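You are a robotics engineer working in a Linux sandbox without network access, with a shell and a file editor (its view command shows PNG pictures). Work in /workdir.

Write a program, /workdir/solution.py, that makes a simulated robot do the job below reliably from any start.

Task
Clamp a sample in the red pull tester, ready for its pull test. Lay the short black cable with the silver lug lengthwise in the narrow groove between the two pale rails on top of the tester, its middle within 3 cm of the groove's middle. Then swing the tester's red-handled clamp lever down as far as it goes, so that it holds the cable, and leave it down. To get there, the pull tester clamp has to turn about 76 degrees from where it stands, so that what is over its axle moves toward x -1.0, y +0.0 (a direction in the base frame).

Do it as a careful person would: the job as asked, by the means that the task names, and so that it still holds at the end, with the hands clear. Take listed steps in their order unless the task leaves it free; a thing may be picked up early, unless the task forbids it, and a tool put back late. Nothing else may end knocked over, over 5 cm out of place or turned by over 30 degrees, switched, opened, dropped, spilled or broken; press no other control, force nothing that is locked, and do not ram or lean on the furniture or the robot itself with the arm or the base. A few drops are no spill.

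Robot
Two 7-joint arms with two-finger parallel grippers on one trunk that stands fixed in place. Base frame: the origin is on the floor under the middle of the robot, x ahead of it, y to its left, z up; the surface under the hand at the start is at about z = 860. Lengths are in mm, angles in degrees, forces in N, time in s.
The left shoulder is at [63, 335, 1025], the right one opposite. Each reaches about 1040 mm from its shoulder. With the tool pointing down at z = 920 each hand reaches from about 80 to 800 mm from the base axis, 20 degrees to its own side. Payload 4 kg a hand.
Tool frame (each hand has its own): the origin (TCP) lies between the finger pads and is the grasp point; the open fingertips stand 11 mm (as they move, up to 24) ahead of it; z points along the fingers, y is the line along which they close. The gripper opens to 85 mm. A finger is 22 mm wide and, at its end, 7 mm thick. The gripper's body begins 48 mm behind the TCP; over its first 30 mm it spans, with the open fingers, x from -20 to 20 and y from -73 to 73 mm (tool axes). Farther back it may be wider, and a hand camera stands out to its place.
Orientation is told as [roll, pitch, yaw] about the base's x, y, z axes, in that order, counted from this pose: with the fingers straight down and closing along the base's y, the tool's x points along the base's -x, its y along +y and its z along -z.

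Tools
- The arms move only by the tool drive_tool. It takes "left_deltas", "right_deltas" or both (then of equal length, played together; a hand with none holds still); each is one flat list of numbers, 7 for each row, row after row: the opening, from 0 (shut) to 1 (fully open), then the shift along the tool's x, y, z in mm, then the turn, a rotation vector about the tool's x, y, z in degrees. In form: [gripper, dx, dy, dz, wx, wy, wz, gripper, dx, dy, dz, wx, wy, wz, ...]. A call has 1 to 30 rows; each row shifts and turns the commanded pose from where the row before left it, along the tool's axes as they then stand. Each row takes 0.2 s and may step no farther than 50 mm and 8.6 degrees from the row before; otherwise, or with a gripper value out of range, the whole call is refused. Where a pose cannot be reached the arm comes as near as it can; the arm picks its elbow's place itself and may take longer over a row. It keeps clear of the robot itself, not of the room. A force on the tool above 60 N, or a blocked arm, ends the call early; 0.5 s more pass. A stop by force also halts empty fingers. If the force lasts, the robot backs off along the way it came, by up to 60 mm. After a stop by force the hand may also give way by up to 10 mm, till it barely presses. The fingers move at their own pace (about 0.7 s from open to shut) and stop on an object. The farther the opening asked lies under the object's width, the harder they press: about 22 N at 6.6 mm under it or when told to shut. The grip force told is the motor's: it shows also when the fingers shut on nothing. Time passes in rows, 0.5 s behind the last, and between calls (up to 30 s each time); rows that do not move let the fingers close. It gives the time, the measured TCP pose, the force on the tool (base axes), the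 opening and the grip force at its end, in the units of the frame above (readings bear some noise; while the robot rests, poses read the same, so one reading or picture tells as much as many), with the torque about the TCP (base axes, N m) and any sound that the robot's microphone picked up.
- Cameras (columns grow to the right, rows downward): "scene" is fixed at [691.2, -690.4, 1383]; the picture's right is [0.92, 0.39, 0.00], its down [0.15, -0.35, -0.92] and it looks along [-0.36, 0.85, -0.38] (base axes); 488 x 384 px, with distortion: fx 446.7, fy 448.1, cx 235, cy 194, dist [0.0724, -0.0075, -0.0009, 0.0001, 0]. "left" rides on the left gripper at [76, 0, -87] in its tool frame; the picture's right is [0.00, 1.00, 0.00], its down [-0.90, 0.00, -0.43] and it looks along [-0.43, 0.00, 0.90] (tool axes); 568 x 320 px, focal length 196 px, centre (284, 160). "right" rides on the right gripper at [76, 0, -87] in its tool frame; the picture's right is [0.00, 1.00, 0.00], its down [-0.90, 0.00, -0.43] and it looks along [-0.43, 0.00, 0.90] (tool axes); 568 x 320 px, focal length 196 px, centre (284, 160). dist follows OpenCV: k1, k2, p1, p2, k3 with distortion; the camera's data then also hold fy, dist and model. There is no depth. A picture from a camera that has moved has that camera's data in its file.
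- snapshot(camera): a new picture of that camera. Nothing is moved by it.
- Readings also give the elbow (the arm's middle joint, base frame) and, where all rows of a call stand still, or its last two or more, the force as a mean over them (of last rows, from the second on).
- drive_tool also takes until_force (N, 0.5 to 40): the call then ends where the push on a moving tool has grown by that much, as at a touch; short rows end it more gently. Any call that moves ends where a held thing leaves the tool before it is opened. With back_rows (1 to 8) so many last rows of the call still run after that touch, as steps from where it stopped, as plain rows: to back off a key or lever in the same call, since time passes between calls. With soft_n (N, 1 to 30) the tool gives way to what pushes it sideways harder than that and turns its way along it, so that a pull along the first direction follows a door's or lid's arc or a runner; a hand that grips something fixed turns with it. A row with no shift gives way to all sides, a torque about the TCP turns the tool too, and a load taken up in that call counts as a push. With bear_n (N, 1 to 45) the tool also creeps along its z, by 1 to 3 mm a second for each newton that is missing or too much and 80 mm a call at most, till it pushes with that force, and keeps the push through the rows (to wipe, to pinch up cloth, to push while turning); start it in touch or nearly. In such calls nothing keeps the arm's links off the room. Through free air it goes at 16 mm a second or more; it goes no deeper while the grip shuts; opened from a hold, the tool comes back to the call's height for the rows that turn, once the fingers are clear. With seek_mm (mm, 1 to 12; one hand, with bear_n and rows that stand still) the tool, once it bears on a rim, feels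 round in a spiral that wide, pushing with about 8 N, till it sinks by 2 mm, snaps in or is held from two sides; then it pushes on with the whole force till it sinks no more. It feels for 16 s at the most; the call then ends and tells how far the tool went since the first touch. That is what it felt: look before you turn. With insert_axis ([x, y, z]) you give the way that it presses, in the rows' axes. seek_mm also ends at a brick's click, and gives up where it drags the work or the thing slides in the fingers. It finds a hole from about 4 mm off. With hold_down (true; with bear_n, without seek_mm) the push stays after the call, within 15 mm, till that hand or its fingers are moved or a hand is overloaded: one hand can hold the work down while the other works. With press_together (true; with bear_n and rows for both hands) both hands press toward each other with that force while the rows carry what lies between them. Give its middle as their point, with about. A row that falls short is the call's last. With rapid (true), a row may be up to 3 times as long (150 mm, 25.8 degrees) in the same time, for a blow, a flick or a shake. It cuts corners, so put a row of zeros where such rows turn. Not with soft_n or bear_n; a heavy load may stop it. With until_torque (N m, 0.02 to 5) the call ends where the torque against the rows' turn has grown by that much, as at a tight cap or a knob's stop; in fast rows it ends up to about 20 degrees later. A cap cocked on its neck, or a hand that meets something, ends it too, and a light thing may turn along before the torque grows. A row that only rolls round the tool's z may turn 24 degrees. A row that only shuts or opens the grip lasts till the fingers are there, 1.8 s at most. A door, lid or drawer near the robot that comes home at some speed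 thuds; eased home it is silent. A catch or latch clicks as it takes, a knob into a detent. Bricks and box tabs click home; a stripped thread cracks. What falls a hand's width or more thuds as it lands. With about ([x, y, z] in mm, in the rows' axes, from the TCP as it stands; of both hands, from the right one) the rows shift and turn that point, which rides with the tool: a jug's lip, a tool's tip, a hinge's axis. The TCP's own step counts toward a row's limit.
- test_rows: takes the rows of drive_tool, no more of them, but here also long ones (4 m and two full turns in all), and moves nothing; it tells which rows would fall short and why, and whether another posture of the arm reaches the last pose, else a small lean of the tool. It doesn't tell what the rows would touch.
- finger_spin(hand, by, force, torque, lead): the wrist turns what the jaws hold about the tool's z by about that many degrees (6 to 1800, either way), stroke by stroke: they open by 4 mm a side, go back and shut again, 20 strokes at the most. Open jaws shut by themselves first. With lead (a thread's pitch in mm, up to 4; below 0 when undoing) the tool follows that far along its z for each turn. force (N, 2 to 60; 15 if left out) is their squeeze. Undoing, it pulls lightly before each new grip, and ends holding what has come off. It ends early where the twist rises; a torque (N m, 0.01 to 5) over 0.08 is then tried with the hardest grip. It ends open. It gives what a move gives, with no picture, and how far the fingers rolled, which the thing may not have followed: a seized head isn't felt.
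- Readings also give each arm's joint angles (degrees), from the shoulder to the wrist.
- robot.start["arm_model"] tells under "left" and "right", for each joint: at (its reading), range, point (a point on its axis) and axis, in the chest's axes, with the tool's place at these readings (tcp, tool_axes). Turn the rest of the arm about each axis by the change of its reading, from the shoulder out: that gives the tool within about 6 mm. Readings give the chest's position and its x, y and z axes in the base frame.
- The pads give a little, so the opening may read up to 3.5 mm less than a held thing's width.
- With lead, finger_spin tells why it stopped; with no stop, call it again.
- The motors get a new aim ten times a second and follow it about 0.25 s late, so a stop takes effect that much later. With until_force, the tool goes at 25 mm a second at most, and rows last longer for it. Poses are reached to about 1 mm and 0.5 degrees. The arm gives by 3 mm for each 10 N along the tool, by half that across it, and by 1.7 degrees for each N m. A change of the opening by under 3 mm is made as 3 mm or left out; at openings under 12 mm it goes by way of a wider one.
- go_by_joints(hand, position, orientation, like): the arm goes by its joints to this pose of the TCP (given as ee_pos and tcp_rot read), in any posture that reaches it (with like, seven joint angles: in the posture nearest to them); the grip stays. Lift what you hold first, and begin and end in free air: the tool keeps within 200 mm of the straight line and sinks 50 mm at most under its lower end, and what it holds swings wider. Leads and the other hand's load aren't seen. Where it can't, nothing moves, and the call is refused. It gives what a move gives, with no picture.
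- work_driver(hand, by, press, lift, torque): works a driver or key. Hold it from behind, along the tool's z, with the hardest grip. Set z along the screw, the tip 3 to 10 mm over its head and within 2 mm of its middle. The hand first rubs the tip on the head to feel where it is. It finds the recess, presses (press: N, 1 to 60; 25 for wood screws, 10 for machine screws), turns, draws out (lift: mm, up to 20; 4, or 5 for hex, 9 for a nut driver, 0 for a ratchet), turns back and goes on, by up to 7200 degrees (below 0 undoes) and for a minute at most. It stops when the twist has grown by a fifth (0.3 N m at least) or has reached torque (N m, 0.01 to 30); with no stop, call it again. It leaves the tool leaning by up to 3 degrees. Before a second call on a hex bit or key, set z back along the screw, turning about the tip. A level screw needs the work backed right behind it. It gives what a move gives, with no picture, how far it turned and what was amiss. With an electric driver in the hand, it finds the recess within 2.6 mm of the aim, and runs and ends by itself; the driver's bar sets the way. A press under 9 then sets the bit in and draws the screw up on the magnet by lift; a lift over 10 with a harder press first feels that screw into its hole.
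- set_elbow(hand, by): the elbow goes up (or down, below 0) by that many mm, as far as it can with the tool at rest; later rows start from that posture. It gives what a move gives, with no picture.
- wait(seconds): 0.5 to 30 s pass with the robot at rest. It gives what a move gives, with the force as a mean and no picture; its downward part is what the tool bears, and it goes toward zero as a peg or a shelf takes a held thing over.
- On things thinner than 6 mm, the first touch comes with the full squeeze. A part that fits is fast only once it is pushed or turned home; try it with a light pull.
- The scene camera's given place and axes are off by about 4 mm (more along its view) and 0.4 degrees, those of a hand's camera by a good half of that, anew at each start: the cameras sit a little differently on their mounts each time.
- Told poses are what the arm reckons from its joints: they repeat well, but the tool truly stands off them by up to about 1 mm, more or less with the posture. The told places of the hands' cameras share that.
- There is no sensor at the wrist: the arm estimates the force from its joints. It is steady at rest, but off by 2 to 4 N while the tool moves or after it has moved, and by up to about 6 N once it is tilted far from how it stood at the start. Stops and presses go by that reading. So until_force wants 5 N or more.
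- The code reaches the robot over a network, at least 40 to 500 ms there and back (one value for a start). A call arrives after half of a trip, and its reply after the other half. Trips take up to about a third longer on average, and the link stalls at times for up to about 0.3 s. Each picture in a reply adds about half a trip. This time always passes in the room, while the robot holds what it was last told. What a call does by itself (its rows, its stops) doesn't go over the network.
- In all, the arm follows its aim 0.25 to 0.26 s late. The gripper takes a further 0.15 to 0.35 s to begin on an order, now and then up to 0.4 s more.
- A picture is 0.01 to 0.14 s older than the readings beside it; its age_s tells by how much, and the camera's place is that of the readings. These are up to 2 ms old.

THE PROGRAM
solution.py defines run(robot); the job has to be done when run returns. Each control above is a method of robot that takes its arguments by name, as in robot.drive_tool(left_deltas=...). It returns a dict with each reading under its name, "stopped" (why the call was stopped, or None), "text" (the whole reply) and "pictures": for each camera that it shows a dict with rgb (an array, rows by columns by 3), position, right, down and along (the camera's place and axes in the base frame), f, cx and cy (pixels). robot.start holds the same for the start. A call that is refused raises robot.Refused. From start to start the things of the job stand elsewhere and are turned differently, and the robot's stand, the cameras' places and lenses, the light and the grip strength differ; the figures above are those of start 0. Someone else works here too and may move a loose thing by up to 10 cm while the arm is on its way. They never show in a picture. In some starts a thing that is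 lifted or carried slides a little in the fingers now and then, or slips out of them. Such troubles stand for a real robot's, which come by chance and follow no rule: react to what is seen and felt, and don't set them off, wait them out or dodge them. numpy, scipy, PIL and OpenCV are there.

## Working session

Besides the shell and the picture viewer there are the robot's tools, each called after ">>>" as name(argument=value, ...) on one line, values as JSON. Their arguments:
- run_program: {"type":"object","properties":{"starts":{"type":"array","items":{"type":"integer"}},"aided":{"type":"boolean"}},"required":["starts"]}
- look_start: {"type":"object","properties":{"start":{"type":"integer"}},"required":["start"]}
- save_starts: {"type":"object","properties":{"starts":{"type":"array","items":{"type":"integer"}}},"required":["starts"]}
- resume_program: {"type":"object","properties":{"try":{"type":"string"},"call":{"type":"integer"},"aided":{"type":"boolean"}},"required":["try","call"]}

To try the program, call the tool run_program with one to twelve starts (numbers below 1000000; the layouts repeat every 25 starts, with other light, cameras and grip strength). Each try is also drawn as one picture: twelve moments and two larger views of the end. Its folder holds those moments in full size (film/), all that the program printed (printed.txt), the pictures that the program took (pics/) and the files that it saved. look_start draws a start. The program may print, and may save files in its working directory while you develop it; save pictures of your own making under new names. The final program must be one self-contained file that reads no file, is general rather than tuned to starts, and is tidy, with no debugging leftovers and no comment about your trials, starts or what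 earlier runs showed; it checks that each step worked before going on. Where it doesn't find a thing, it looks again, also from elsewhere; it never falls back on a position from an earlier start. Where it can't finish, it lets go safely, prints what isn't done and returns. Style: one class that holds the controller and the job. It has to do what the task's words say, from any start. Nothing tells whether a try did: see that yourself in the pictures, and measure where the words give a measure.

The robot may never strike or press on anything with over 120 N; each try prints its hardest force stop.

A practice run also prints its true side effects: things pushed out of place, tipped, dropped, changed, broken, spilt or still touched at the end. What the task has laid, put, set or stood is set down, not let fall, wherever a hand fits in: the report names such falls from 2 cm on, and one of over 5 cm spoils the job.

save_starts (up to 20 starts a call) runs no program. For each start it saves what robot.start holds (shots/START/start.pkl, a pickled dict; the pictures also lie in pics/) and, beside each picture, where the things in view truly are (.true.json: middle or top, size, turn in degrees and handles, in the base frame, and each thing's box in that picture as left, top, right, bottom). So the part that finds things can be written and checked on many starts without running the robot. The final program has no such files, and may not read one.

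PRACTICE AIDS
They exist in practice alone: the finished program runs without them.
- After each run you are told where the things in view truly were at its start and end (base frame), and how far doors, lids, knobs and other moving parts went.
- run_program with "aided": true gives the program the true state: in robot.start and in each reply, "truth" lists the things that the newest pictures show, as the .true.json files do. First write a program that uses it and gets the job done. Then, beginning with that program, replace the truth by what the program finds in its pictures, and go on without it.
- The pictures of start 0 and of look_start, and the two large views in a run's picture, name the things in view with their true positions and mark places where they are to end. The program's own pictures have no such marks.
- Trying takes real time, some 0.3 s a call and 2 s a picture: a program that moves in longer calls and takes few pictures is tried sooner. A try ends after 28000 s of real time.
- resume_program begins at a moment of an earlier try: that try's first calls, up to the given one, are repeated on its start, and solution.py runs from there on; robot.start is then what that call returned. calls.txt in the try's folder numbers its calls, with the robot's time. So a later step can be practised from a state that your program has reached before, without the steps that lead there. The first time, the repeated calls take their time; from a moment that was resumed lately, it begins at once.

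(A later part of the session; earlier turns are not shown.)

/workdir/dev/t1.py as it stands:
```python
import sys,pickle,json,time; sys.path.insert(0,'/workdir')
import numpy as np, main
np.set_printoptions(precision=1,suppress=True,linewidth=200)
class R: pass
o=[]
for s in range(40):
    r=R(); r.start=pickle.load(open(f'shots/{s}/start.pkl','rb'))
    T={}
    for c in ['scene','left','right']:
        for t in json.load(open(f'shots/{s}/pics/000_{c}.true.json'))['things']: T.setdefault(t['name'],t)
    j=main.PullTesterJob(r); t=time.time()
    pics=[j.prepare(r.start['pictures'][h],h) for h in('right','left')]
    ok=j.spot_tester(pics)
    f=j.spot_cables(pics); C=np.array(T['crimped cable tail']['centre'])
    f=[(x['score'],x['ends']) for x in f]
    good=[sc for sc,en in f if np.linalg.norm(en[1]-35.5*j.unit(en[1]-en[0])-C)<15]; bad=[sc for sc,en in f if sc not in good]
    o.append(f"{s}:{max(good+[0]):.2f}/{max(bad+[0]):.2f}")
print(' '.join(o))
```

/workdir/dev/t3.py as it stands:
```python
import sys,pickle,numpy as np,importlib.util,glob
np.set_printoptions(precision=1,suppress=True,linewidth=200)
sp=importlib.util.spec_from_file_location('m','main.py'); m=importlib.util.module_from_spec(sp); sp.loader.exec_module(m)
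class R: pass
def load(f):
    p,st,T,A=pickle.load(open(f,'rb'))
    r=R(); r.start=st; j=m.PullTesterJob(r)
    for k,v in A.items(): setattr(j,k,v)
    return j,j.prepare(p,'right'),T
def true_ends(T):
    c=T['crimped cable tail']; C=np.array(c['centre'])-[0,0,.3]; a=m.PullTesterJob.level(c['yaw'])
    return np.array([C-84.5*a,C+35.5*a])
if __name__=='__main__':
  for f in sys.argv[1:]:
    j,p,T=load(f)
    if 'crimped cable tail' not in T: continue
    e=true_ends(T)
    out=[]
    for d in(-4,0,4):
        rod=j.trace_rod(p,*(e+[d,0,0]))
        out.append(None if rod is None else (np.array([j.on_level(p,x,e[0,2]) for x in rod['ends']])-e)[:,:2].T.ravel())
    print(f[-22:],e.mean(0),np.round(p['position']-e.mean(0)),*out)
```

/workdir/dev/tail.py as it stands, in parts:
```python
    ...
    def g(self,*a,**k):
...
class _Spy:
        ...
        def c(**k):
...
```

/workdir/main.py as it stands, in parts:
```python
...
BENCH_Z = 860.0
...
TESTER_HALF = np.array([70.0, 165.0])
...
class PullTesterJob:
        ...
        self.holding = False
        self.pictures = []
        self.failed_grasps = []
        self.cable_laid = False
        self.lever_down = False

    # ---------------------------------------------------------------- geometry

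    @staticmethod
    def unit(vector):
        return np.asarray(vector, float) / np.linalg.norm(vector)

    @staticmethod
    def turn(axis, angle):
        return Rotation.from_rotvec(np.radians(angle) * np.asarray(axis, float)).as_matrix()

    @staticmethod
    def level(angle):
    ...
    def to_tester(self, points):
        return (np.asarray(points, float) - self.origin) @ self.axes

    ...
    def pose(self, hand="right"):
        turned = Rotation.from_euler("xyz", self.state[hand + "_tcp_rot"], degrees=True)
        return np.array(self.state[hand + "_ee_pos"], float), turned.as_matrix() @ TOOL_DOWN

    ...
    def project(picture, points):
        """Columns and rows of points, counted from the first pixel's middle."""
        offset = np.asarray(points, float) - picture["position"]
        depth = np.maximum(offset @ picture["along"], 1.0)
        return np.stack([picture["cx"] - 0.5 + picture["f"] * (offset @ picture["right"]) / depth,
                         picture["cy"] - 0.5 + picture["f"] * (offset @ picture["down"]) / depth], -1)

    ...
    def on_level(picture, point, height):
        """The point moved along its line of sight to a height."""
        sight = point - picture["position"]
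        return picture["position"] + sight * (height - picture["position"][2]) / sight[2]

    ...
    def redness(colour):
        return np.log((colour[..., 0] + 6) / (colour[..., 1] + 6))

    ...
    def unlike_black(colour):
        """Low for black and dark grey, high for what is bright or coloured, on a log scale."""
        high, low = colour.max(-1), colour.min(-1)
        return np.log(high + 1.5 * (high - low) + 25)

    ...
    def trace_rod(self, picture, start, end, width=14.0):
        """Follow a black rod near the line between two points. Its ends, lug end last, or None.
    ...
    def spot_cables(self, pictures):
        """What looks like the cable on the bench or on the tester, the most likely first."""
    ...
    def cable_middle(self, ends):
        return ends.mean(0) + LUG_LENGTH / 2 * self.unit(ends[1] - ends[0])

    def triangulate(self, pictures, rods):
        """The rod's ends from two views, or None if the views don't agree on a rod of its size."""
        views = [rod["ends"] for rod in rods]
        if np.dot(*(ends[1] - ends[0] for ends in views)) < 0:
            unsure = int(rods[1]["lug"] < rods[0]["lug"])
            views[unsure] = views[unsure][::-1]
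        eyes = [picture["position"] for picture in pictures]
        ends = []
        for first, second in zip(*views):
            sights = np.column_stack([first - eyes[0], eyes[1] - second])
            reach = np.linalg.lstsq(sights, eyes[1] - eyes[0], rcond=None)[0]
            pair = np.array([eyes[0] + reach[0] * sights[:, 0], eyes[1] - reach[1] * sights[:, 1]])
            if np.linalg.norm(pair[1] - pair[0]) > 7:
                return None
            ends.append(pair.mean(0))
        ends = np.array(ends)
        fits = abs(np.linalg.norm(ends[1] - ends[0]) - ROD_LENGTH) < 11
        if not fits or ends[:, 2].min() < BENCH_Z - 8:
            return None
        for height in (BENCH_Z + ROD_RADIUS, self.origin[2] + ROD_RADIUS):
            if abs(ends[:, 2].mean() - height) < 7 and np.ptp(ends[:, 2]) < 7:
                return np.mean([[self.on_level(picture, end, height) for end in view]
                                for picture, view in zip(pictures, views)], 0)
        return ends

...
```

View /tmp/o.png

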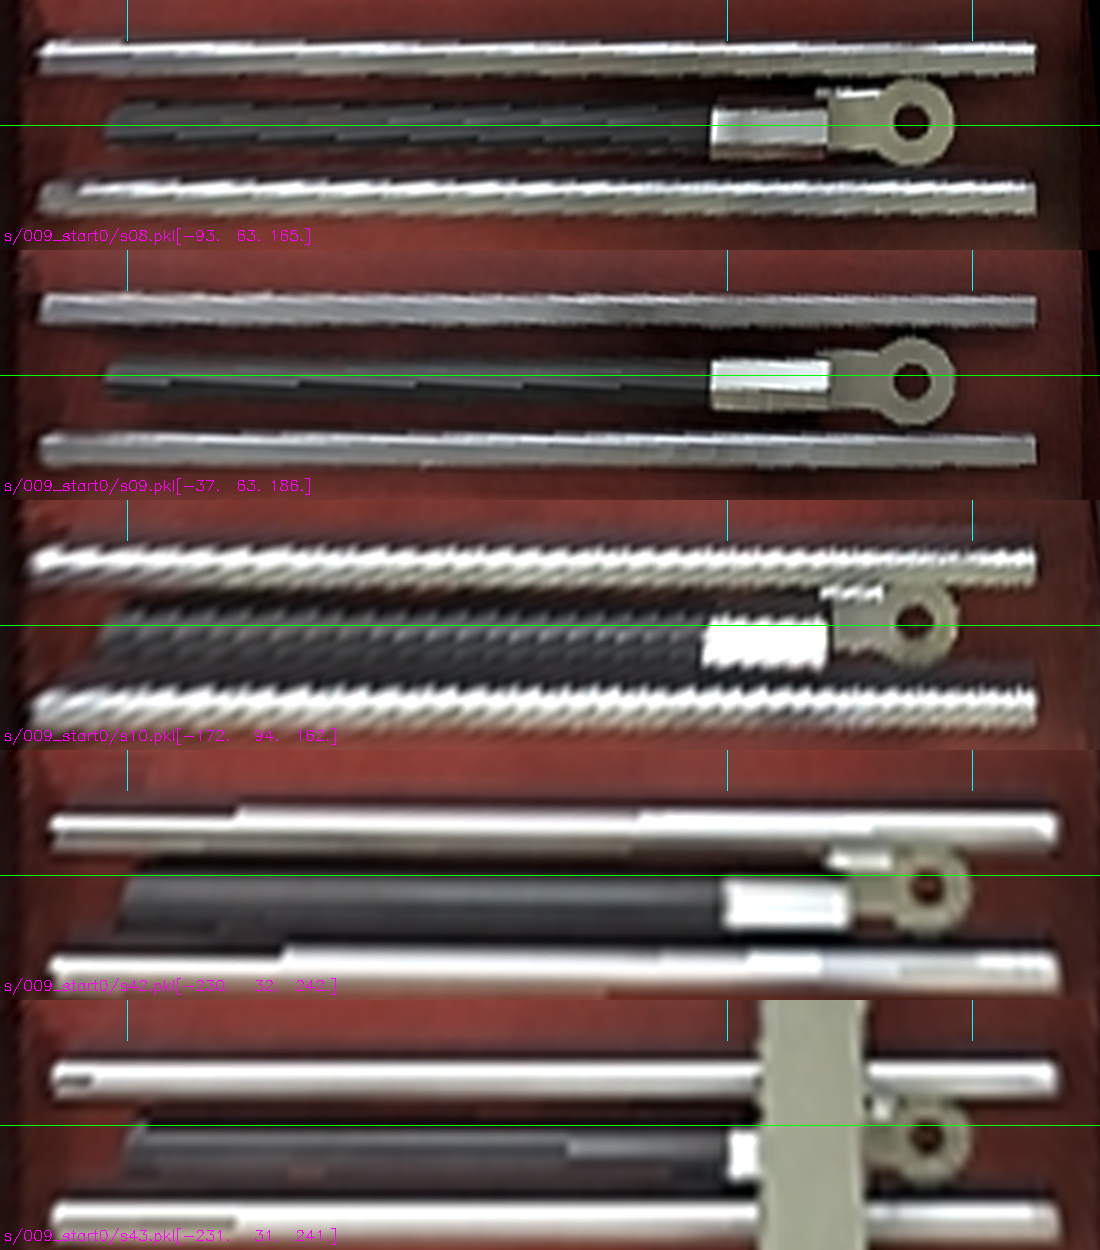

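View /tmp/m.png

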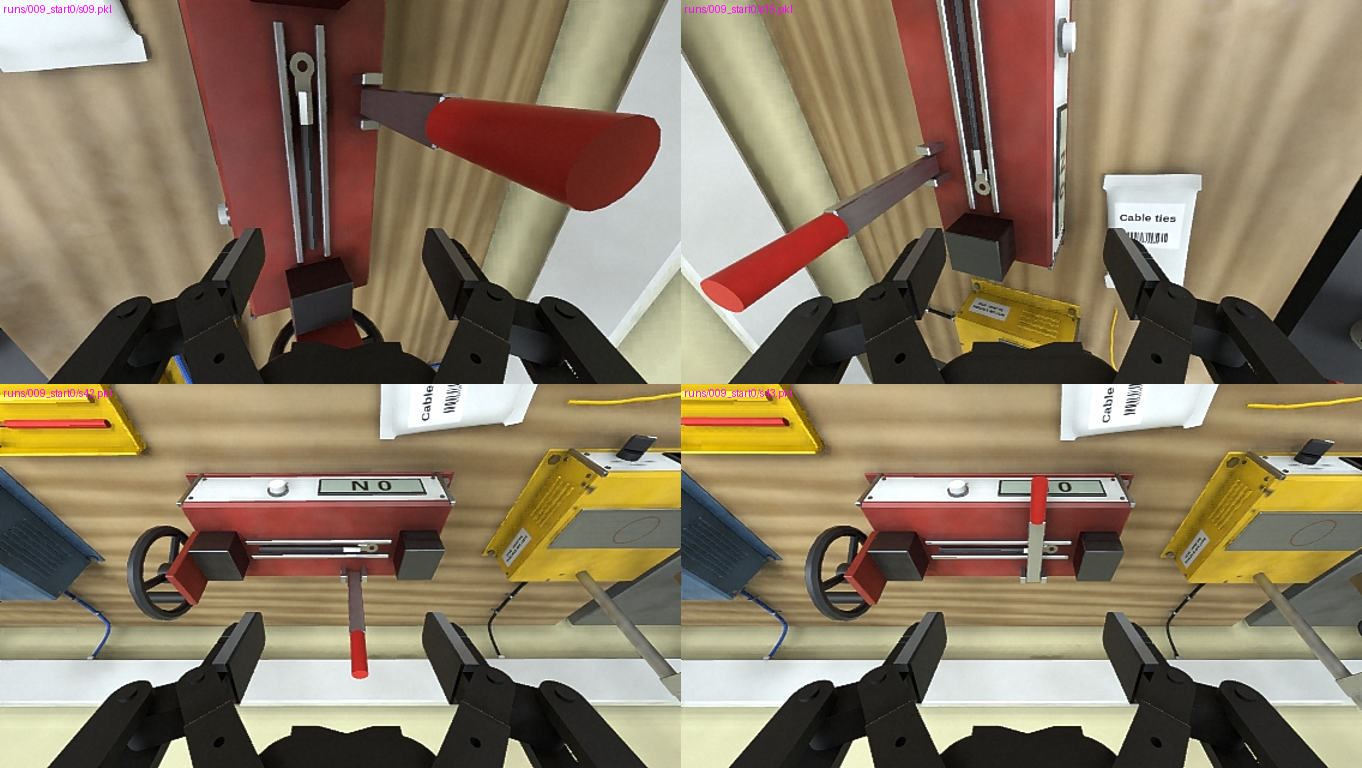

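```bash
cd /workdir && python3 - <<'E'
s=open('main.py').read()
old=s[s.index("    @staticmethod\n    def unlike_black"):s.index("    @staticmethod\n    def fit_line")]
new='''    def unlike_black(self, colour):
        """Low for black and dark grey, high for what is bright or coloured, even for red in shadow."""
        high, low = colour.max(-1), colour.min(-1)
        return np.log(high + 1.5 * (high - low) + 25) + 1.5 * np.clip(self.redness(colour) - 0.12, 0, 0.4)

'''
s=s.replace(old,new)
open('main.py','w').write(s)
E
cat > dev/t5.py <<'E'
# spot + trace over saved pictures
import sys; sys.path.insert(0,'dev')
from t3 import *
from multiprocessing import Pool
def one(f):
    j,p,T=load(f)
    if 'crimped cable tail' not in T or j.origin is None: return None
    e=true_ends(T); c=T['crimped cable tail']; C=np.array(c['centre'])
    if j.opening==0 and np.linalg.norm(j.pose()[0]-C)<70: return None
    uv=j.project(p,e[0]+np.linspace(-.05,1.3,12)[:,None]*(e[1]-e[0]))
    ok=(uv[:,0]>0)&(uv[:,0]<567)&(uv[:,1]>0)&(uv[:,1]<319)
    vis=np.mean([o and p['seen'][int(v),int(u)] for o,(u,v) in zip(ok,uv)])
    rod=j.trace_rod(p,*(e+[2,5,0]))
    t='--'
    if rod is not None:
        d=(np.array([j.on_level(p,x,e[0,2]) for x in rod['ends']])-e)
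        t=f"{d[:,:2].T.ravel()} m{rod['metal']:.2f} l{rod['lug']:.2f} d{rod['depth']:.2f}"
    fs=j.spot_cables([p]); g=[x for x in fs if np.linalg.norm(j.cable_middle(x['ends'])-C)<18]; b=[x for x in fs if np.linalg.norm(j.cable_middle(x['ends'])-C)>=18]
    return f"{f[5:-4]} vis{vis:.1f} {np.round(p['position']-C)} {t} | {g[0]['score'] if g else 0:.2f} / "+(f"{b[0]['score']:.2f} {np.round(j.to_tester(b[0]['ends'].mean(0)))}" if b else '')
if __name__=='__main__':
    with Pool(8) as P:
        for r in P.map(one,sys.argv[1:]):
            if r: print(r)
E
nproc; python3 dev/t5.py runs/009_start0/s*.pkl runs/008_start0/s{08,09,10,14}.pkl; python3 dev/t1.py
```

```text
2
009_start0/s02 vis0.8 [ 56. 137. 281.] [ 1.7  2.4 35.5 -3.5] m0.10 l0.10 d0.98 | 0.11 / 0.63 [-74.  73.   5.]
009_start0/s03 vis0.8 [144. 132. 241.] [ 3.2  4.3 34.9 -2.1] m0.05 l0.05 d1.13 | 0.02 / 
009_start0/s04 vis1.0 [-31.  60. 187.] [-0.2  0.3 -2.2 -2.5] m0.16 l0.31 d0.93 | 0.84 / 0.33 [-344.  -85.  -76.]
009_start0/s05 vis1.0 [ 30.  61. 187.] [ 0.4  1.7 -1.7 -3.5] m0.04 l0.16 d1.00 | 0.72 / 
009_start0/s06 vis1.0 [ -1.  62. 138.] [ 0.4  1.8 -3.5 -2.5] m0.11 l0.25 d1.00 | 0.81 / 
009_start0/s08 vis1.0 [-93.  63. 165.] [-0.3  0.4 -2.6 -4.4] m0.14 l0.42 d0.61 | 0.82 / 0.35 [ 3. 21.  5.]
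009_start0/s09 vis1.0 [-37.  63. 186.] [ 1.9  2.9 -2.5 -4.5] m0.14 l0.41 d0.64 | 0.83 / 0.64 [-2. 27.  5.]
009_start0/s10 vis1.0 [-172.   94.  162.] [ 2.2  3.3 -3.6 -5.8] m0.20 l0.45 d0.60 | 0.78 / 0.07 [104.  49. -76.]
009_start0/s11 vis1.0 [-123.  105.  195.] [ 1.4  1.8 -3.2 -5.5] m0.20 l0.48 d0.57 | 0.75 / 0.81 [-77.  75.   5.]
009_start0/s12 vis1.0 [-171.   97.  162.] [ 1.8  3.  -3.4 -4.7] m0.20 l0.44 d0.59 | 0.76 / 
009_start0/s13 vis1.0 [-122.  108.  195.] [ 1.4  1.8 -4.2 -4.5] m0.21 l0.47 d0.62 | 0.81 / 0.83 [-77.  75.   5.]
009_start0/s14 vis1.0 [-123.  108.  195.] [ 1.2  1.7 -4.1 -4.5] m0.23 l0.51 d0.59 | 0.79 / 0.84 [-77.  75.   5.]
009_start0/s15 vis0.8 [-114.  -18.  185.] [-0.6  0.6 11.9  3.3] m0.15 l0.15 d0.64 | 0.70 / 0.83 [ 4. 24.  5.]
009_start0/s16 vis0.8 [-171.  -16.  164.] [-2.3  1.5 12.2  3.4] m0.10 l0.10 d0.59 | 0.62 / 0.54 [ 2. 35.  5.]
009_start0/s17 vis0.8 [-73. -32. 127.] [-2.1 -0.7 30.8  3.8] m0.15 l0.15 d0.74 | 0.49 / 0.62 [ 3. 27.  5.]
009_start0/s18 vis0.8 [-70. -34. 147.] [-1.7 -0.4 26.7  4. ] m0.16 l0.16 d0.70 | 0.52 / 0.44 [ 5. 53.  5.]
009_start0/s19 vis0.5 [-258.  -32.  282.] -- | 0.00 / 0.49 [  86. -251.  -76.]
009_start0/s20 vis1.0 [-259. -252.  282.] [ 2.5  4.3 -1.4  0.7] m0.14 l0.12 d0.60 | 0.76 / 0.50 [ 5. 13.  5.]
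009_start0/s21 vis1.0 [-90.  64. 165.] [-0.2  0.6 -2.6 -4.4] m0.20 l0.48 d0.61 | 0.81 / 0.75 [-3.  7.  5.]
009_start0/s22 vis1.0 [-34.  63. 185.] [ 0.3  6.8 -2.2 34.5] m-0.15 l0.12 d0.68 | 0.00 / 0.40 [-3.  3.  5.]
009_start0/s23 vis1.0 [-102.   46.  160.] [-0.1  1.7 -2.7 -3.5] m0.18 l0.44 d0.67 | 0.86 / 0.54 [4. 5. 5.]
009_start0/s24 vis1.0 [-47.  57. 180.] [ 1.7  2.6 -3.4 -3.5] m0.19 l0.48 d0.63 | 0.86 / 0.31 [3. 8. 5.]
009_start0/s25 vis0.8 [-86.  -5. 174.] [ 0.5  1.  31.7  3.4] m0.12 l0.12 d0.61 | 0.32 / 0.70 [221. 446. -76.]
009_start0/s26 vis0.8 [-135.   -9.  139.] [ 9.3  1.2 31.4  3.4] m0.13 l0.13 d0.56 | 0.29 / 0.80 [-81.  62.   5.]
009_start0/s27 vis1.0 [-214.  -12.  244.] [ 5.9  5.   0.9 -1.2] m0.12 l0.42 d0.54 | 0.68 / 0.04 [  5. -41.   5.]
009_start0/s28 vis1.0 [-89.  62. 164.] [-0.1  0.8 -2.7 -4.4] m0.18 l0.46 d0.63 | 0.84 / 0.61 [-2. 15.  5.]
009_start0/s29 vis1.0 [-33.  65. 183.] [ 1.   5.5 -2.4 20.5] m0.04 l0.30 d0.62 | 0.71 / 0.67 [-2. 24.  5.]
009_start0/s30 vis0.8 [-76. -11. 180.] [-0.   0.6 15.7  3.4] m0.19 l0.19 d0.58 | 0.58 / 0.58 [ 4. 29.  5.]
009_start0/s31 vis0.8 [-124.  -26.  147.] [-1.6 -0.1 15.   3. ] m0.10 l0.10 d0.71 | 0.70 / 0.74 [ 3. 23.  5.]
009_start0/s32 vis0.9 [-118.  -35.  184.] [-0.9  0.7  3.8  3.3] m0.18 l0.18 d0.68 | 0.87 / 0.61 [ 4. 20.  5.]
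009_start0/s33 vis0.9 [-174.  -31.  164.] [-2.1  2.4  4.1  4.6] m0.08 l0.08 d0.63 | 0.81 / 
009_start0/s34 vis0.8 [-76. -41. 130.] [-2.5 -0.5  8.   3.8] m0.16 l0.16 d0.76 | 0.91 / 0.32 [ 2. 23.  5.]
009_start0/s35 vis0.8 [-76. -41. 130.] [-2.4 -0.5  9.   3.8] m0.17 l0.17 d0.76 | 0.89 / 0.32 [ 2. 23.  5.]
009_start0/s36 vis1.0 [-90.  73. 166.] [-0.4  0.2 -3.5 -3.3] m0.14 l0.43 d0.66 | 0.85 / 0.65 [4. 1. 5.]
009_start0/s37 vis1.0 [-34.  70. 187.] [ 1.2  3.8 -3.4 -2.6] m0.01 l0.28 d0.68 | 0.86 / 0.66 [-2. 24.  5.]
009_start0/s38 vis1.0 [-126.   81.  137.] [-2.3 11.1 -1.9 44.5] m0.05 l0.33 d0.54 | 0.69 / 0.47 [-83.  66.   5.]
009_start0/s39 vis1.0 [-77.  80. 171.] [ 0.9  1.7 -4.1 -3.5] m0.20 l0.48 d0.61 | 0.80 / 0.58 [-1. 19.  5.]
009_start0/s40 vis1.0 [-168.   84.  163.] [ 2.2  3.1 -4.6 -4.7] m0.19 l0.44 d0.58 | 0.79 / 0.06 [104.  55. -76.]
009_start0/s41 vis1.0 [-119.   92.  196.] [ 1.3  2.  -4.2 -4.5] m0.23 l0.50 d0.59 | 0.78 / 0.71 [ 6. 13.  5.]
009_start0/s42 vis1.0 [-230.   32.  242.] [ 4.8  5.9 -0.2 -1.5] m0.17 l0.46 d0.47 | 0.65 / 0.40 [ 8. 20.  5.]
009_start0/s43 vis1.0 [-231.   31.  241.] [6.8 6.4 0.4 0.5] m0.09 l0.38 d0.56 | 0.74 / 0.05 [  59. -317.  -76.]
008_start0/s08 vis1.0 [-98.  64. 164.] [ 0.7  0.9 -4.9 -2.4] m0.15 l0.43 d1.13 | 0.95 / 0.32 [-14. -44.   5.]
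008_start0/s09 vis1.0 [-41.  64. 184.] [ 1.7  1.9 -3.4 -3.5] m0.15 l0.42 d0.95 | 0.99 / 0.78 [ 8. 10.  5.]
008_start0/s10 vis1.0 [-21. -88. 130.] [0.3 0.7 3.5 4.2] m0.11 l0.32 d1.12 | 1.00 / 0.60 [ 7. 22.  5.]
008_start0/s14 vis1.0 [-20. -96. 130.] [0.4 1.  2.4 5.3] m0.11 l0.33 d1.07 | 0.97 / 0.76 [8. 4. 5.]
0:0.94/0.72 1:0.92/0.17 2:0.99/0.57 3:0.96/0.86 4:0.81/0.51 5:0.81/0.58 6:0.88/0.43 7:0.86/0.60 8:0.85/0.59 9:0.91/0.71 10:0.76/0.46 11:0.98/0.42 12:0.88/0.71 13:0.88/0.47 14:0.91/0.34 15:0.90/0.64 16:0.90/0.65 17:0.84/0.00 18:0.88/0.54 19:0.72/0.52 20:0.81/0.00 21:0.99/0.02 22:0.88/0.37 23:1.00/0.36 24:0.88/0.42 25:0.92/0.49 26:0.59/0.59 27:0.97/0.64 28:0.95/0.62 29:0.92/0.57 30:0.81/0.58 31:0.99/0.47 32:0.92/0.57 33:0.78/0.57 34:0.81/0.53 35:0.63/0.64 36:0.98/0.75 37:0.87/0.56 38:0.70/0.40 39:0.99/0.42
```

```bash
cd /workdir && python3 - <<'E'
s=open('main.py').read()
old='''        if not fits or ends[:, 2].min() < BENCH_Z - 8:
            return None
'''
new='''        over_tester = np.all(np.abs(self.to_tester(self.cable_middle(ends))[:2]) < TESTER_HALF - 2)
        floor = self.origin[2] if over_tester else BENCH_Z
        if not (fits and -8 < ends[:, 2].min() - floor < 42):
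            return None
'''
assert old in s
s=s.replace(old,new)
open('main.py','w').write(s)
E
cat main.py dev/tail.py > solution.py
cat > dev/sm.sh <<'E'
#!/bin/bash
# compact summary of run logs
for d in "$@"; do echo "== $d: snaps $(grep -c snap $d/log.txt) $(grep END $d/log.txt)"; grep -E "plan_grasp|grasp_cable [TF]|lay_cable [TF]|rod_ahead|is_seated True|find_lever|!STOP|!TXT|Traceback|Error|travel False|measure_cable None|put_back t|drag_clear|find_cable None" $d/log.txt | sed -E 's/ +/ /g; s/pose:\(\[[^)]*\), //' | cut -c1-${W:-110} | head -${N:-14}; done
E
chmod +x dev/sm.sh
```

```text
(no output)
```

>>> run_program(starts=[10,13,19,5,26,35], aided=true)

```text
start 10: the program ran to its end; ended at 109 s after 56 calls; force stops 0; side effects: none; picture: runs/010_start10/film.png
truly, at the start (base frame, mm): crimped cable tail middle [538.0, -132.0, 865.0], turned 90.0 degrees; pull tester groove top [650.0, -10.0, 940.0], turned -90.0 degrees; pull tester clamp middle [684.0, 40.0, 1037.0], turned to 80.0 degrees (shut 0.0, open 80.0); bag of cable ties middle [481.0, 149.0, 866.0]; stripped cable tail middle [465.0, -330.0, 868.0], turned -90.0 degrees; pull tester wheel middle [658.0, -206.0, 990.0], turned to 0.0 degrees (shut 0.0, open 360.0); pull tester zero button middle [574.0, -60.0, 912.0], slid to -0.0 (shut 0.0, open 4.0); stripped cable tail middle [490.0, -330.0, 868.0], turned -90.0 degrees; stripped tail tray middle [490.0, -330.0, 872.0], turned -180.0 degrees; stripped cable tail middle [515.0, -330.0, 868.0], turned -90.0 degrees; hot air dial middle [540.0, 375.0, 891.0], turned to -0.0 degrees (shut 0.0, open 120.0); length of yellow wire middle [448.0, 402.0, 862.0]; sleeved cable tail middle [429.0, 416.0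, 865.0], turned -94.0 degrees
truly, at the end (base frame, mm): crimped cable tail middle [653.0, -9.0, 945.0], turned 91.0 degrees; pull tester groove top [650.0, -10.0, 940.0], turned -90.0 degrees; pull tester clamp middle [617.0, 40.0, 957.0], turned to -0.0 degrees (shut 0.0, open 80.0); pull tester zero button middle [574.0, -60.0, 912.0], slid to -0.0 (shut 0.0, open 4.0); bag of cable ties middle [481.0, 149.0, 866.0]; pull tester wheel middle [658.0, -206.0, 990.0], turned to 0.0 degrees (shut 0.0, open 360.0); wiring bench first drawer middle [531.0, 0.0, 735.0], slid to 0.0 (shut 0.0, open 360.0); sleeved cable tail middle [429.0, 416.0, 865.0], turned -94.0 degrees; length of yellow wire middle [448.0, 402.0, 862.0]; hot air dial middle [540.0, 375.0, 891.0], turned to -0.0 degrees (shut 0.0, open 120.0); stripped cable tail middle [515.0, -330.0, 868.0], turned -90.0 degrees; stripped cable tail middle [490.0, -330.0, 868.0], turned -90.0 degrees
truly, parts that move: pull tester clamp turns from 0 (shut) to 80 (open) degrees: 80 at the start, -0 to 80 on the way, -0 at the end; pull tester wheel turns from 0 (shut) to 360 (open) degrees: 0 at the start, 0 to 0 on the way, 0 at the end; pull tester zero button slides from 0 (shut) to 4 (open) mm: -0 at the start, -0 to -0 on the way, -0 at the end; hot air dial turns from 0 (shut) to 120 (open) degrees: -0 at the start, -0 to -0 on the way, -0 at the end; wiring bench first drawer slides from 0 (shut) to 360 (open) mm: 0 at the start, 0 to 0 on the way, 0 at the end
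Done: the cable lies in the groove and the clamp lever is down.

start 13: the program ran to its end; ended at 143 s after 72 calls; force stops 0; side effects: none; picture: runs/010_start13/film.png
truly, at the start (base frame, mm): crimped cable tail middle [430.0, -181.0, 865.0], turned 90.0 degrees; pull tester groove top [700.0, -60.0, 940.0], turned -90.0 degrees; pull tester clamp middle [734.0, -10.0, 1037.0], turned to 80.0 degrees (shut 0.0, open 80.0); bag of cable ties middle [531.0, 99.0, 866.0]; pull tester zero button middle [624.0, -110.0, 912.0], slid to -0.0 (shut 0.0, open 4.0)
truly, at the end (base frame, mm): crimped cable tail middle [696.0, -60.0, 945.0], turned 89.0 degrees; pull tester groove top [700.0, -60.0, 940.0], turned -90.0 degrees; pull tester clamp middle [667.0, -10.0, 957.0], turned to -0.0 degrees (shut 0.0, open 80.0); pull tester zero button middle [624.0, -110.0, 912.0], slid to -0.0 (shut 0.0, open 4.0); bag of cable ties middle [531.0, 99.0, 866.0]; pull tester wheel middle [708.0, -256.0, 990.0], turned to 0.0 degrees (shut 0.0, open 360.0); wiring bench first drawer middle [581.0, -50.0, 735.0], slid to 0.0 (shut 0.0, open 360.0); hot air dial middle [590.0, 325.0, 891.0], turned to -0.0 degrees (shut 0.0, open 120.0); sleeved cable tail middle [479.0, 366.0, 865.0], turned -94.0 degrees; stripped cable tail middle [565.0, -380.0, 868.0], turned -90.0 degrees; stripped cable tail middle [540.0, -380.0, 868.0], turned -90.0 degrees
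truly, parts that move: pull tester clamp turns from 0 (shut) to 80 (open) degrees: 80 at the start, -0 to 80 on the way, -0 at the end; pull tester zero button slides from 0 (shut) to 4 (open) mm: -0 at the start, -0 to -0 on the way, -0 at the end; pull tester wheel turns from 0 (shut) to 360 (open) degrees: 0 at the start, 0 to 0 on the way, 0 at the end; wiring bench first drawer slides from 0 (shut) to 360 (open) mm: 0 at the start, 0 to 0 on the way, 0 at the end; hot air dial turns from 0 (shut) to 120 (open) degrees: -0 at the start, -0 to -0 on the way, -0 at the end
Done: the cable lies in the groove and the clamp lever is down.

start 19: the program ran to its end; ended at 119 s after 75 calls; force stops 0; side effects: none; picture: runs/010_start19/film.png
truly, at the start (base frame, mm): crimped cable tail middle [412.0, -319.0, 865.0], turned 90.0 degrees; pull tester groove top [650.0, -60.0, 940.0], turned -90.0 degrees; pull tester clamp middle [684.0, -10.0, 1037.0], turned to 80.0 degrees (shut 0.0, open 80.0); bag of cable ties middle [481.0, 100.0, 866.0]; hot air dial middle [539.0, 325.0, 891.0], turned to 0.0 degrees (shut 0.0, open 120.0); length of yellow wire middle [448.0, 352.0, 862.0]; pull tester zero button middle [574.0, -110.0, 912.0], slid to -0.0 (shut 0.0, open 4.0); sleeved cable tail middle [429.0, 366.0, 865.0], turned -94.0 degrees; pull tester wheel middle [658.0, -256.0, 990.0], turned to 0.0 degrees (shut 0.0, open 360.0)
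truly, at the end (base frame, mm): crimped cable tail middle [653.0, -61.0, 945.0], turned 90.0 degrees; pull tester groove top [650.0, -60.0, 940.0], turned -90.0 degrees; pull tester clamp middle [617.0, -10.0, 957.0], turned to -0.0 degrees (shut 0.0, open 80.0); pull tester zero button middle [574.0, -110.0, 912.0], slid to -0.0 (shut 0.0, open 4.0); bag of cable ties middle [481.0, 100.0, 866.0]; pull tester wheel middle [658.0, -256.0, 990.0], turned to 0.0 degrees (shut 0.0, open 360.0); wiring bench first drawer middle [531.0, -50.0, 735.0], slid to 0.0 (shut 0.0, open 360.0); sleeved cable tail middle [429.0, 366.0, 865.0], turned -94.0 degrees; hot air dial middle [539.0, 325.0, 891.0], turned to 0.0 degrees (shut 0.0, open 120.0); length of yellow wire middle [448.0, 352.0, 862.0]; stripped cable tail middle [516.0, -380.0, 868.0], turned -90.0 degrees; stripped cable tail middle [491.0, -380.0, 868.0], turned -90.0 degrees; stripped cable tail middle [466.0, -380.0, 868.0], turned -90.0 degrees
truly, parts that move: pull tester clamp turns from 0 (shut) to 80 (open) degrees: 80 at the start, -0 to 80 on the way, -0 at the end; hot air dial turns from 0 (shut) to 120 (open) degrees: 0 at the start, 0 to 0 on the way, 0 at the end; pull tester zero button slides from 0 (shut) to 4 (open) mm: -0 at the start, -0 to -0 on the way, -0 at the end; pull tester wheel turns from 0 (shut) to 360 (open) degrees: 0 at the start, 0 to 0 on the way, 0 at the end; wiring bench first drawer slides from 0 (shut) to 360 (open) mm: 0 at the start, 0 to 0 on the way, 0 at the end; crimp press guard slides from 0 (shut) to 80 (open) mm: 80 at the start, 80 to 80 on the way, 80 at the end
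Done: the cable lies in the groove and the clamp lever is down.

start 5: the program ran to its end; ended at 109 s after 79 calls; force stops 1, the hardest at 60 N; side effects: none; picture: runs/010_start5/film.png
truly, at the start (base frame, mm): crimped cable tail middle [416.0, 63.0, 865.0], turned 90.0 degrees; pull tester groove top [650.0, -10.0, 940.0], turned -90.0 degrees; pull tester clamp middle [684.0, 40.0, 1037.0], turned to 80.0 degrees (shut 0.0, open 80.0); pull tester zero button middle [574.0, -60.0, 912.0], slid to -0.0 (shut 0.0, open 4.0); pull tester wheel middle [658.0, -206.0, 990.0], turned to 0.0 degrees (shut 0.0, open 360.0); bag of cable ties middle [481.0, 149.0, 866.0]; stripped cable tail middle [465.0, -330.0, 868.0], turned -90.0 degrees; stripped cable tail middle [490.0, -330.0, 868.0], turned -90.0 degrees; stripped tail tray middle [490.0, -330.0, 872.0], turned -180.0 degrees; stripped cable tail middle [515.0, -330.0, 868.0], turned -90.0 degrees
truly, at the end (base frame, mm): crimped cable tail middle [646.0, -9.0, 945.0], turned 89.0 degrees; pull tester groove top [650.0, -10.0, 940.0], turned -90.0 degrees; pull tester clamp middle [617.0, 40.0, 957.0], turned to -0.0 degrees (shut 0.0, open 80.0); pull tester zero button middle [574.0, -60.0, 912.0], slid to -0.0 (shut 0.0, open 4.0); bag of cable ties middle [481.0, 149.0, 866.0]; pull tester wheel middle [658.0, -206.0, 990.0], turned to 0.0 degrees (shut 0.0, open 360.0); wiring bench first drawer middle [531.0, 0.0, 735.0], slid to 0.0 (shut 0.0, open 360.0); sleeved cable tail middle [429.0, 416.0, 865.0], turned -94.0 degrees; length of yellow wire middle [448.0, 402.0, 862.0]; hot air dial middle [540.0, 375.0, 891.0], turned to 0.0 degrees (shut 0.0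, open 120.0); stripped cable tail middle [515.0, -330.0, 868.0], turned -90.0 degrees; stripped cable tail middle [490.0, -330.0, 868.0], turned -90.0 degrees
truly, parts that move: pull tester clamp turns from 0 (shut) to 80 (open) degrees: 80 at the start, -0 to 80 on the way, -0 at the end; pull tester zero button slides from 0 (shut) to 4 (open) mm: -0 at the start, -0 to -0 on the way, -0 at the end; pull tester wheel turns from 0 (shut) to 360 (open) degrees: 0 at the start, 0 to 0 on the way, 0 at the end; hot air dial turns from 0 (shut) to 120 (open) degrees: 0 at the start, 0 to 0 on the way, 0 at the end; wiring bench first drawer slides from 0 (shut) to 360 (open) mm: 0 at the start, 0 to 0 on the way, 0 at the end
Done: the cable lies in the groove and the clamp lever is down.

start 26: the program ran to its end; ended at 207 s after 141 calls; force stops 0; side effects: none; picture: runs/010_start26/film.png
truly, at the start (base frame, mm): crimped cable tail middle [408.0, -224.0, 865.0], turned 90.0 degrees; pull tester groove top [650.0, -60.0, 940.0], turned -90.0 degrees; pull tester clamp middle [684.0, -10.0, 1037.0], turned to 80.0 degrees (shut 0.0, open 80.0); bag of cable ties middle [481.0, 100.0, 866.0]; pull tester zero button middle [574.0, -110.0, 912.0], slid to -0.0 (shut 0.0, open 4.0); pull tester wheel middle [658.0, -256.0, 990.0], turned to 0.0 degrees (shut 0.0, open 360.0); stripped cable tail middle [465.0, -380.0, 868.0], turned -90.0 degrees; stripped cable tail middle [490.0, -380.0, 868.0], turned -90.0 degrees; stripped tail tray middle [490.0, -380.0, 872.0], turned -180.0 degrees; stripped cable tail middle [515.0, -380.0, 868.0], turned -90.0 degrees; hot air dial middle [539.0, 325.0, 891.0], turned to 0.0 degrees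 (shut 0.0, open 120.0); length of yellow wire middle [448.0, 352.0, 862.0]
truly, at the end (base frame, mm): crimped cable tail middle [646.0, -62.0, 945.0], turned 89.0 degrees; pull tester groove top [650.0, -60.0, 940.0], turned -90.0 degrees; pull tester clamp middle [617.0, -10.0, 957.0], turned to -0.0 degrees (shut 0.0, open 80.0); pull tester zero button middle [574.0, -110.0, 912.0], slid to -0.0 (shut 0.0, open 4.0); pull tester wheel middle [658.0, -256.0, 990.0], turned to 0.0 degrees (shut 0.0, open 360.0); bag of cable ties middle [481.0, 100.0, 866.0]; wiring bench first drawer middle [531.0, -50.0, 735.0], slid to 0.0 (shut 0.0, open 360.0); sleeved cable tail middle [429.0, 366.0, 865.0], turned -94.0 degrees; hot air dial middle [539.0, 325.0, 891.0], turned to 0.0 degrees (shut 0.0, open 120.0); length of yellow wire middle [448.0, 352.0, 862.0]; stripped cable tail middle [515.0, -380.0, 868.0], turned -90.0 degrees; stripped cable tail middle [490.0, -380.0, 868.0], turned -90.0 degrees; stripped cable tail middle [465.0, -380.0, 868.0], turned -90.0 degrees; stripped tail tray middle [490.0, -380.0, 872.0], turned -180.0 degrees
truly, parts that move: pull tester clamp turns from 0 (shut) to 80 (open) degrees: 80 at the start, -0 to 80 on the way, -0 at the end; pull tester zero button slides from 0 (shut) to 4 (open) mm: -0 at the start, -0 to -0 on the way, -0 at the end; pull tester wheel turns from 0 (shut) to 360 (open) degrees: 0 at the start, 0 to 0 on the way, 0 at the end; hot air dial turns from 0 (shut) to 120 (open) degrees: 0 at the start, 0 to 0 on the way, 0 at the end; wiring bench first drawer slides from 0 (shut) to 360 (open) mm: 0 at the start, 0 to 0 on the way, 0 at the end; crimp press ram slides from 0 (shut) to 44 (open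) mm: -0 at the start, -0 to -0 on the way, -0 at the end; crimp press guard slides from 0 (shut) to 80 (open) mm: 80 at the start, 80 to 80 on the way, 80 at the end; crimp press crimp button slides from 0 (shut) to 4 (open) mm: -0 at the start, -0 to -0 on the way, -0 at the end
Done: the cable lies in the groove and the clamp lever is down.

start 35: the program ran to its end; ended at 111 s after 69 calls; force stops 0; side effects: none; picture: runs/010_start35/film.png
truly, at the start (base frame, mm): crimped cable tail middle [538.0, -132.0, 865.0], turned 90.0 degrees; pull tester groove top [650.0, -10.0, 940.0], turned -90.0 degrees; pull tester clamp middle [684.0, 40.0, 1037.0], turned to 80.0 degrees (shut 0.0, open 80.0); bag of cable ties middle [481.0, 149.0, 866.0]; stripped cable tail middle [465.0, -330.0, 868.0], turned -90.0 degrees; pull tester wheel middle [658.0, -206.0, 990.0], turned to 0.0 degrees (shut 0.0, open 360.0); pull tester zero button middle [574.0, -60.0, 912.0], slid to -0.0 (shut 0.0, open 4.0); stripped cable tail middle [490.0, -330.0, 868.0], turned -90.0 degrees; stripped tail tray middle [490.0, -330.0, 872.0], turned -180.0 degrees; stripped cable tail middle [515.0, -330.0, 868.0], turned -90.0 degrees; hot air dial middle [540.0, 375.0, 891.0], turned to -0.0 degrees (shut 0.0, open 120.0); length of yellow wire middle [448.0, 402.0, 862.0]; sleeved cable tail middle [429.0, 416.0, 865.0], turned -94.0 degrees
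truly, at the end (base frame, mm): crimped cable tail middle [653.0, -10.0, 945.0], turned 90.0 degrees; pull tester groove top [650.0, -10.0, 940.0], turned -90.0 degrees; pull tester clamp middle [617.0, 40.0, 957.0], turned to -0.0 degrees (shut 0.0, open 80.0); pull tester zero button middle [574.0, -60.0, 912.0], slid to -0.0 (shut 0.0, open 4.0); bag of cable ties middle [481.0, 149.0, 866.0]; pull tester wheel middle [658.0, -206.0, 990.0], turned to 0.0 degrees (shut 0.0, open 360.0); wiring bench first drawer middle [531.0, 0.0, 735.0], slid to 0.0 (shut 0.0, open 360.0); sleeved cable tail middle [429.0, 416.0, 865.0], turned -94.0 degrees; length of yellow wire middle [448.0, 402.0, 862.0]; hot air dial middle [540.0, 375.0, 891.0], turned to -0.0 degrees (shut 0.0, open 120.0); stripped cable tail middle [515.0, -330.0, 868.0], turned -90.0 degrees
truly, parts that move: pull tester clamp turns from 0 (shut) to 80 (open) degrees: 80 at the start, -0 to 80 on the way, -0 at the end; pull tester wheel turns from 0 (shut) to 360 (open) degrees: 0 at the start, 0 to 0 on the way, 0 at the end; pull tester zero button slides from 0 (shut) to 4 (open) mm: -0 at the start, -0 to -0 on the way, -0 at the end; hot air dial turns from 0 (shut) to 120 (open) degrees: -0 at the start, -0 to -0 on the way, -0 at the end; wiring bench first drawer slides from 0 (shut) to 360 (open) mm: 0 at the start, 0 to 0 on the way, 0 at the end
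Done: the cable lies in the groove and the clamp lever is down.
```

```bash
cd /workdir && dev/sm.sh runs/010_*; for s in 5 13; do grep -E "^ +p " runs/010_start$s/log.txt | tr -s ' ' | tr '\n' ';'; echo; done; grep -E "calibrate|locate_tester [TF]|align_to" runs/010_*/log.txt | cut -c1-100
```

```text
== runs/010_start10: snaps 11  END True True
 < plan_grasp {cost:19.00, lean:-19, middle:10, rod_end:45.50} 
 < grasp_cable True 
 < rod_ahead 39.00 
 < lay_cable True 
 < is_seated True [ 6.2 -88.7 4.5 4.7 34.7 4.5]
 < find_lever (81.00, 1.00) 
 < find_lever (1.00, 1.00) 
== runs/010_start13: snaps 15  END True True
 < plan_grasp {cost:0.00, lean:0, middle:10, rod_end:45.50} 
 < grasp_cable True 
 < rod_ahead 46.00 
 < lay_cable True 
 < plan_grasp {cost:16.00, lean:-11, middle:-10, rod_end:74.50} 
 < grasp_cable False 
 < is_seated True [ -6.7 -87.2 4.5 -4.2 37.4 4.5]
 < find_lever (82.00, 1.00) 
 < find_lever (-0.50, 1.00) 
== runs/010_start19: snaps 19  END True True
 < plan_grasp {cost:14.25, lean:0, middle:30, rod_end:65.50} 
 !STOP 14 stopped in row 3 (right hand): the force on the tool changed by as much as was asked; the commanded 
 < grasp_cable False 
 < plan_grasp {cost:16.25, lean:0, middle:10, rod_end:45.50} 
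 !STOP 25 stopped in row 3 (right hand): the force on the tool changed by as much as was asked; the commanded 
 < grasp_cable False 
 < plan_grasp {cost:16.95, lean:0, middle:48, rod_end:83.50} 
 < grasp_cable True 
 < rod_ahead 85.00 
 < lay_cable True 
 < is_seated True [ 6.2 -89.2 4.5 4.3 33.2 4.5]
 < find_lever (79.00, 1.00) 
 < find_lever (-1.00, 2.00) 
== runs/010_start26: snaps 41  END True True
 < plan_grasp {cost:0.00, lean:0, middle:10, rod_end:45.50} 
 < grasp_cable True 
 < rod_ahead 47.00 
 < lay_cable True 
 < plan_grasp {cost:19.00, lean:-19, middle:10, rod_end:45.50} 
 < grasp_cable False 
 < plan_grasp {cost:16.00, lean:-11, middle:-10, rod_end:74.50} 
 !STOP 53 stopped in row 1 (right hand): the held thing left the tool; the commanded pose is now the measured 
 < grasp_cable False 
 < measure_cable None 
 < measure_cable None 
 < plan_grasp {cost:18.00, lean:-15, middle:30, rod_end:65.50} 
 < grasp_cable False 
 < plan_grasp {cost:8.50, lean:0, middle:-10, rod_end:74.50} 
== runs/010_start35: snaps 15  END True True
 < measure_cable None 
 < plan_grasp {cost:19.00, lean:-19, middle:10, rod_end:45.50} 
 < grasp_cable True 
 < rod_ahead 47.00 
 < lay_cable True 
 < is_seated True [ 6.5 -88.8 4.5 5. 33.7 4.5]
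 < find_lever (80.00, -1.00) 
 < find_lever (-3.00, -1.00) 
== runs/010_start5: snaps 17  END True True
 < plan_grasp {cost:1.06, lean:0, middle:10, rod_end:45.50} 
 < grasp_cable True 
 < rod_ahead 46.00 
 < lay_cable True 
 < plan_grasp {cost:16.00, lean:-11, middle:-10, rod_end:74.50} 
 !STOP 40 stopped in row 1 (right hand): the force on the tool passed its limit at 60 N (the readings are from
 < grasp_cable False 
 < is_seated True [ -6.3 -89.7 4.5 -3.3 37.6 4.5]
 < find_lever (83.50, 1.00) 
 < find_lever (-2.00, 1.00) 
 p [ 41.8 51.4 184.2] [0.4, -1.6, -1.3]; p [ 31.5 48.6 187.1] [17.9, 3.4, 0.8]; p [ 14.1 48.6 183.7] [21.2, 1.7, 6.1]; p [ -1.9 48.3 179. ] [17.9, -2.1, 8.1]; p [-17.4 48.4 172.4] [17.1, -2.0, 12.2]; p [-32.1 48. 164.2] [16.5, -4.6, 15.5]; p [-42.6 48.1 157.1] [14.8, -6.2, 17.2]; p [-53.2 48.1 148.3] [11.0, -9.3, 22.1]; p [-62.1 48.2 139.3] [7.6, -11.9, 23.5]; p [-68.7 49.8 127.3] [6.4, -11.5, 23.1]; p [-76.1 50.4 115.5] [5.8, -11.5, 22.5]; p [-82.4 50.7 103.8] [6.4, -11.7, 21.5]; p [-87.8 50.7 90.7] [9.0, -10.1, 19.7]; p [-92.2 50.6 77.2] [9.9, -10.7, 21.1]; p [-94.7 50.7 64.1] [10.6, -11.2, 21.1]; p [-96. 51.2 57.6] [11.2, -9.1, 20.9]; p [-96.5 51.3 53.5] [12.2, -8.7, 22.0]; p [-96.7 51.1 51.6] [13.3, -7.8, 23.6]; p [-96.8 51.1 51.6] [12.6, -9.5, 28.2]; p [-96.8 51.1 51.5] [11.4, -10.6, 33.4];
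 p [ 36.3 51.2 184.4] [0.3, 1.2, 0.1]; p [ 27.3 48.5 188.1] [18.4, 4.2, 6.0]; p [ 9.6 48.5 184.1] [16.8, 0.8, 8.2]; p [ -7.5 48.5 178.5] [15.4, 0.9, 13.1]; p [-23.3 48.4 171.6] [12.4, -2.1, 17.4]; p [-38.3 48.7 161.9] [8.4, -4.0, 20.4]; p [-48.1 49.7 152. ] [9.1, -3.9, 22.1]; p [-58.9 49.8 141.8] [7.2, -5.6, 23.3]; p [-68.1 50.1 130.5] [4.7, -5.4, 24.2]; p [-75.9 50.2 119.4] [5.0, -6.6, 22.2]; p [-83.8 50.1 106.1] [5.1, -8.5, 22.0]; p [-90. 50.4 92.6] [2.8, -6.9, 22.9]; p [-94.4 50.4 78.6] [2.7, -8.4, 21.1]; p [-97.7 50.8 63.9] [3.0, -7.5, 21.1]; p [-98.7 50.7 56.7] [3.8, -8.3, 21.7]; p [-99.2 50.9 52.2] [2.2, -8.5, 21.9]; p [-99.4 50.7 50.5] [1.8, -9.1, 25.1]; p [-99.5 50.7 50.5] [0.6, -9.7, 30.5];
runs/010_start10/log.txt:   < calibrate_camera None 1.07
runs/010_start10/log.txt:   < align_to_rails True [650.1 -11.  940. ] -0.04
runs/010_start10/log.txt:   < align_to_rails True [649.9 -11.  940. ] -0.05
runs/010_start10/log.txt: < locate_tester True 
runs/010_start13/log.txt:   < calibrate_camera None -1.80
runs/010_start13/log.txt:   < align_to_rails True [699.8 -60.9 940. ] -0.22
runs/010_start13/log.txt:   < align_to_rails True [699.8 -60.9 940. ] -0.28
runs/010_start13/log.txt: < locate_tester True 
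runs/010_start19/log.txt:   < calibrate_camera None 1.18
runs/010_start19/log.txt:   < align_to_rails True [650. -61. 940.] -0.08
runs/010_start19/log.txt:   < align_to_rails True [649.9 -61.  940. ] 0.04
runs/010_start19/log.txt: < locate_tester True 
runs/010_start26/log.txt:   < calibrate_camera None -0.68
runs/010_start26/log.txt:   < align_to_rails True [648.9 -65.  940. ] -0.33
runs/010_start26/log.txt:   < align_to_rails True [649.1 -65.  940. ] -0.24
runs/010_start26/log.txt: < locate_tester True 
runs/010_start35/log.txt:   < calibrate_camera None -0.56
runs/010_start35/log.txt:   < align_to_rails True [649.5  -9.  940. ] -0.23
runs/010_start35/log.txt:   < align_to_rails True [649.2  -9.  940. ] -0.10
runs/010_start35/log.txt: < locate_tester True 
runs/010_start5/log.txt:   < calibrate_camera None -1.41
runs/010_start5/log.txt:   < align_to_rails True [651.1 -13.  940. ] -0.57
runs/010_start5/log.txt:   < align_to_rails True [650. -13. 940.] -0.48
runs/010_start5/log.txt: < locate_tester True 
```

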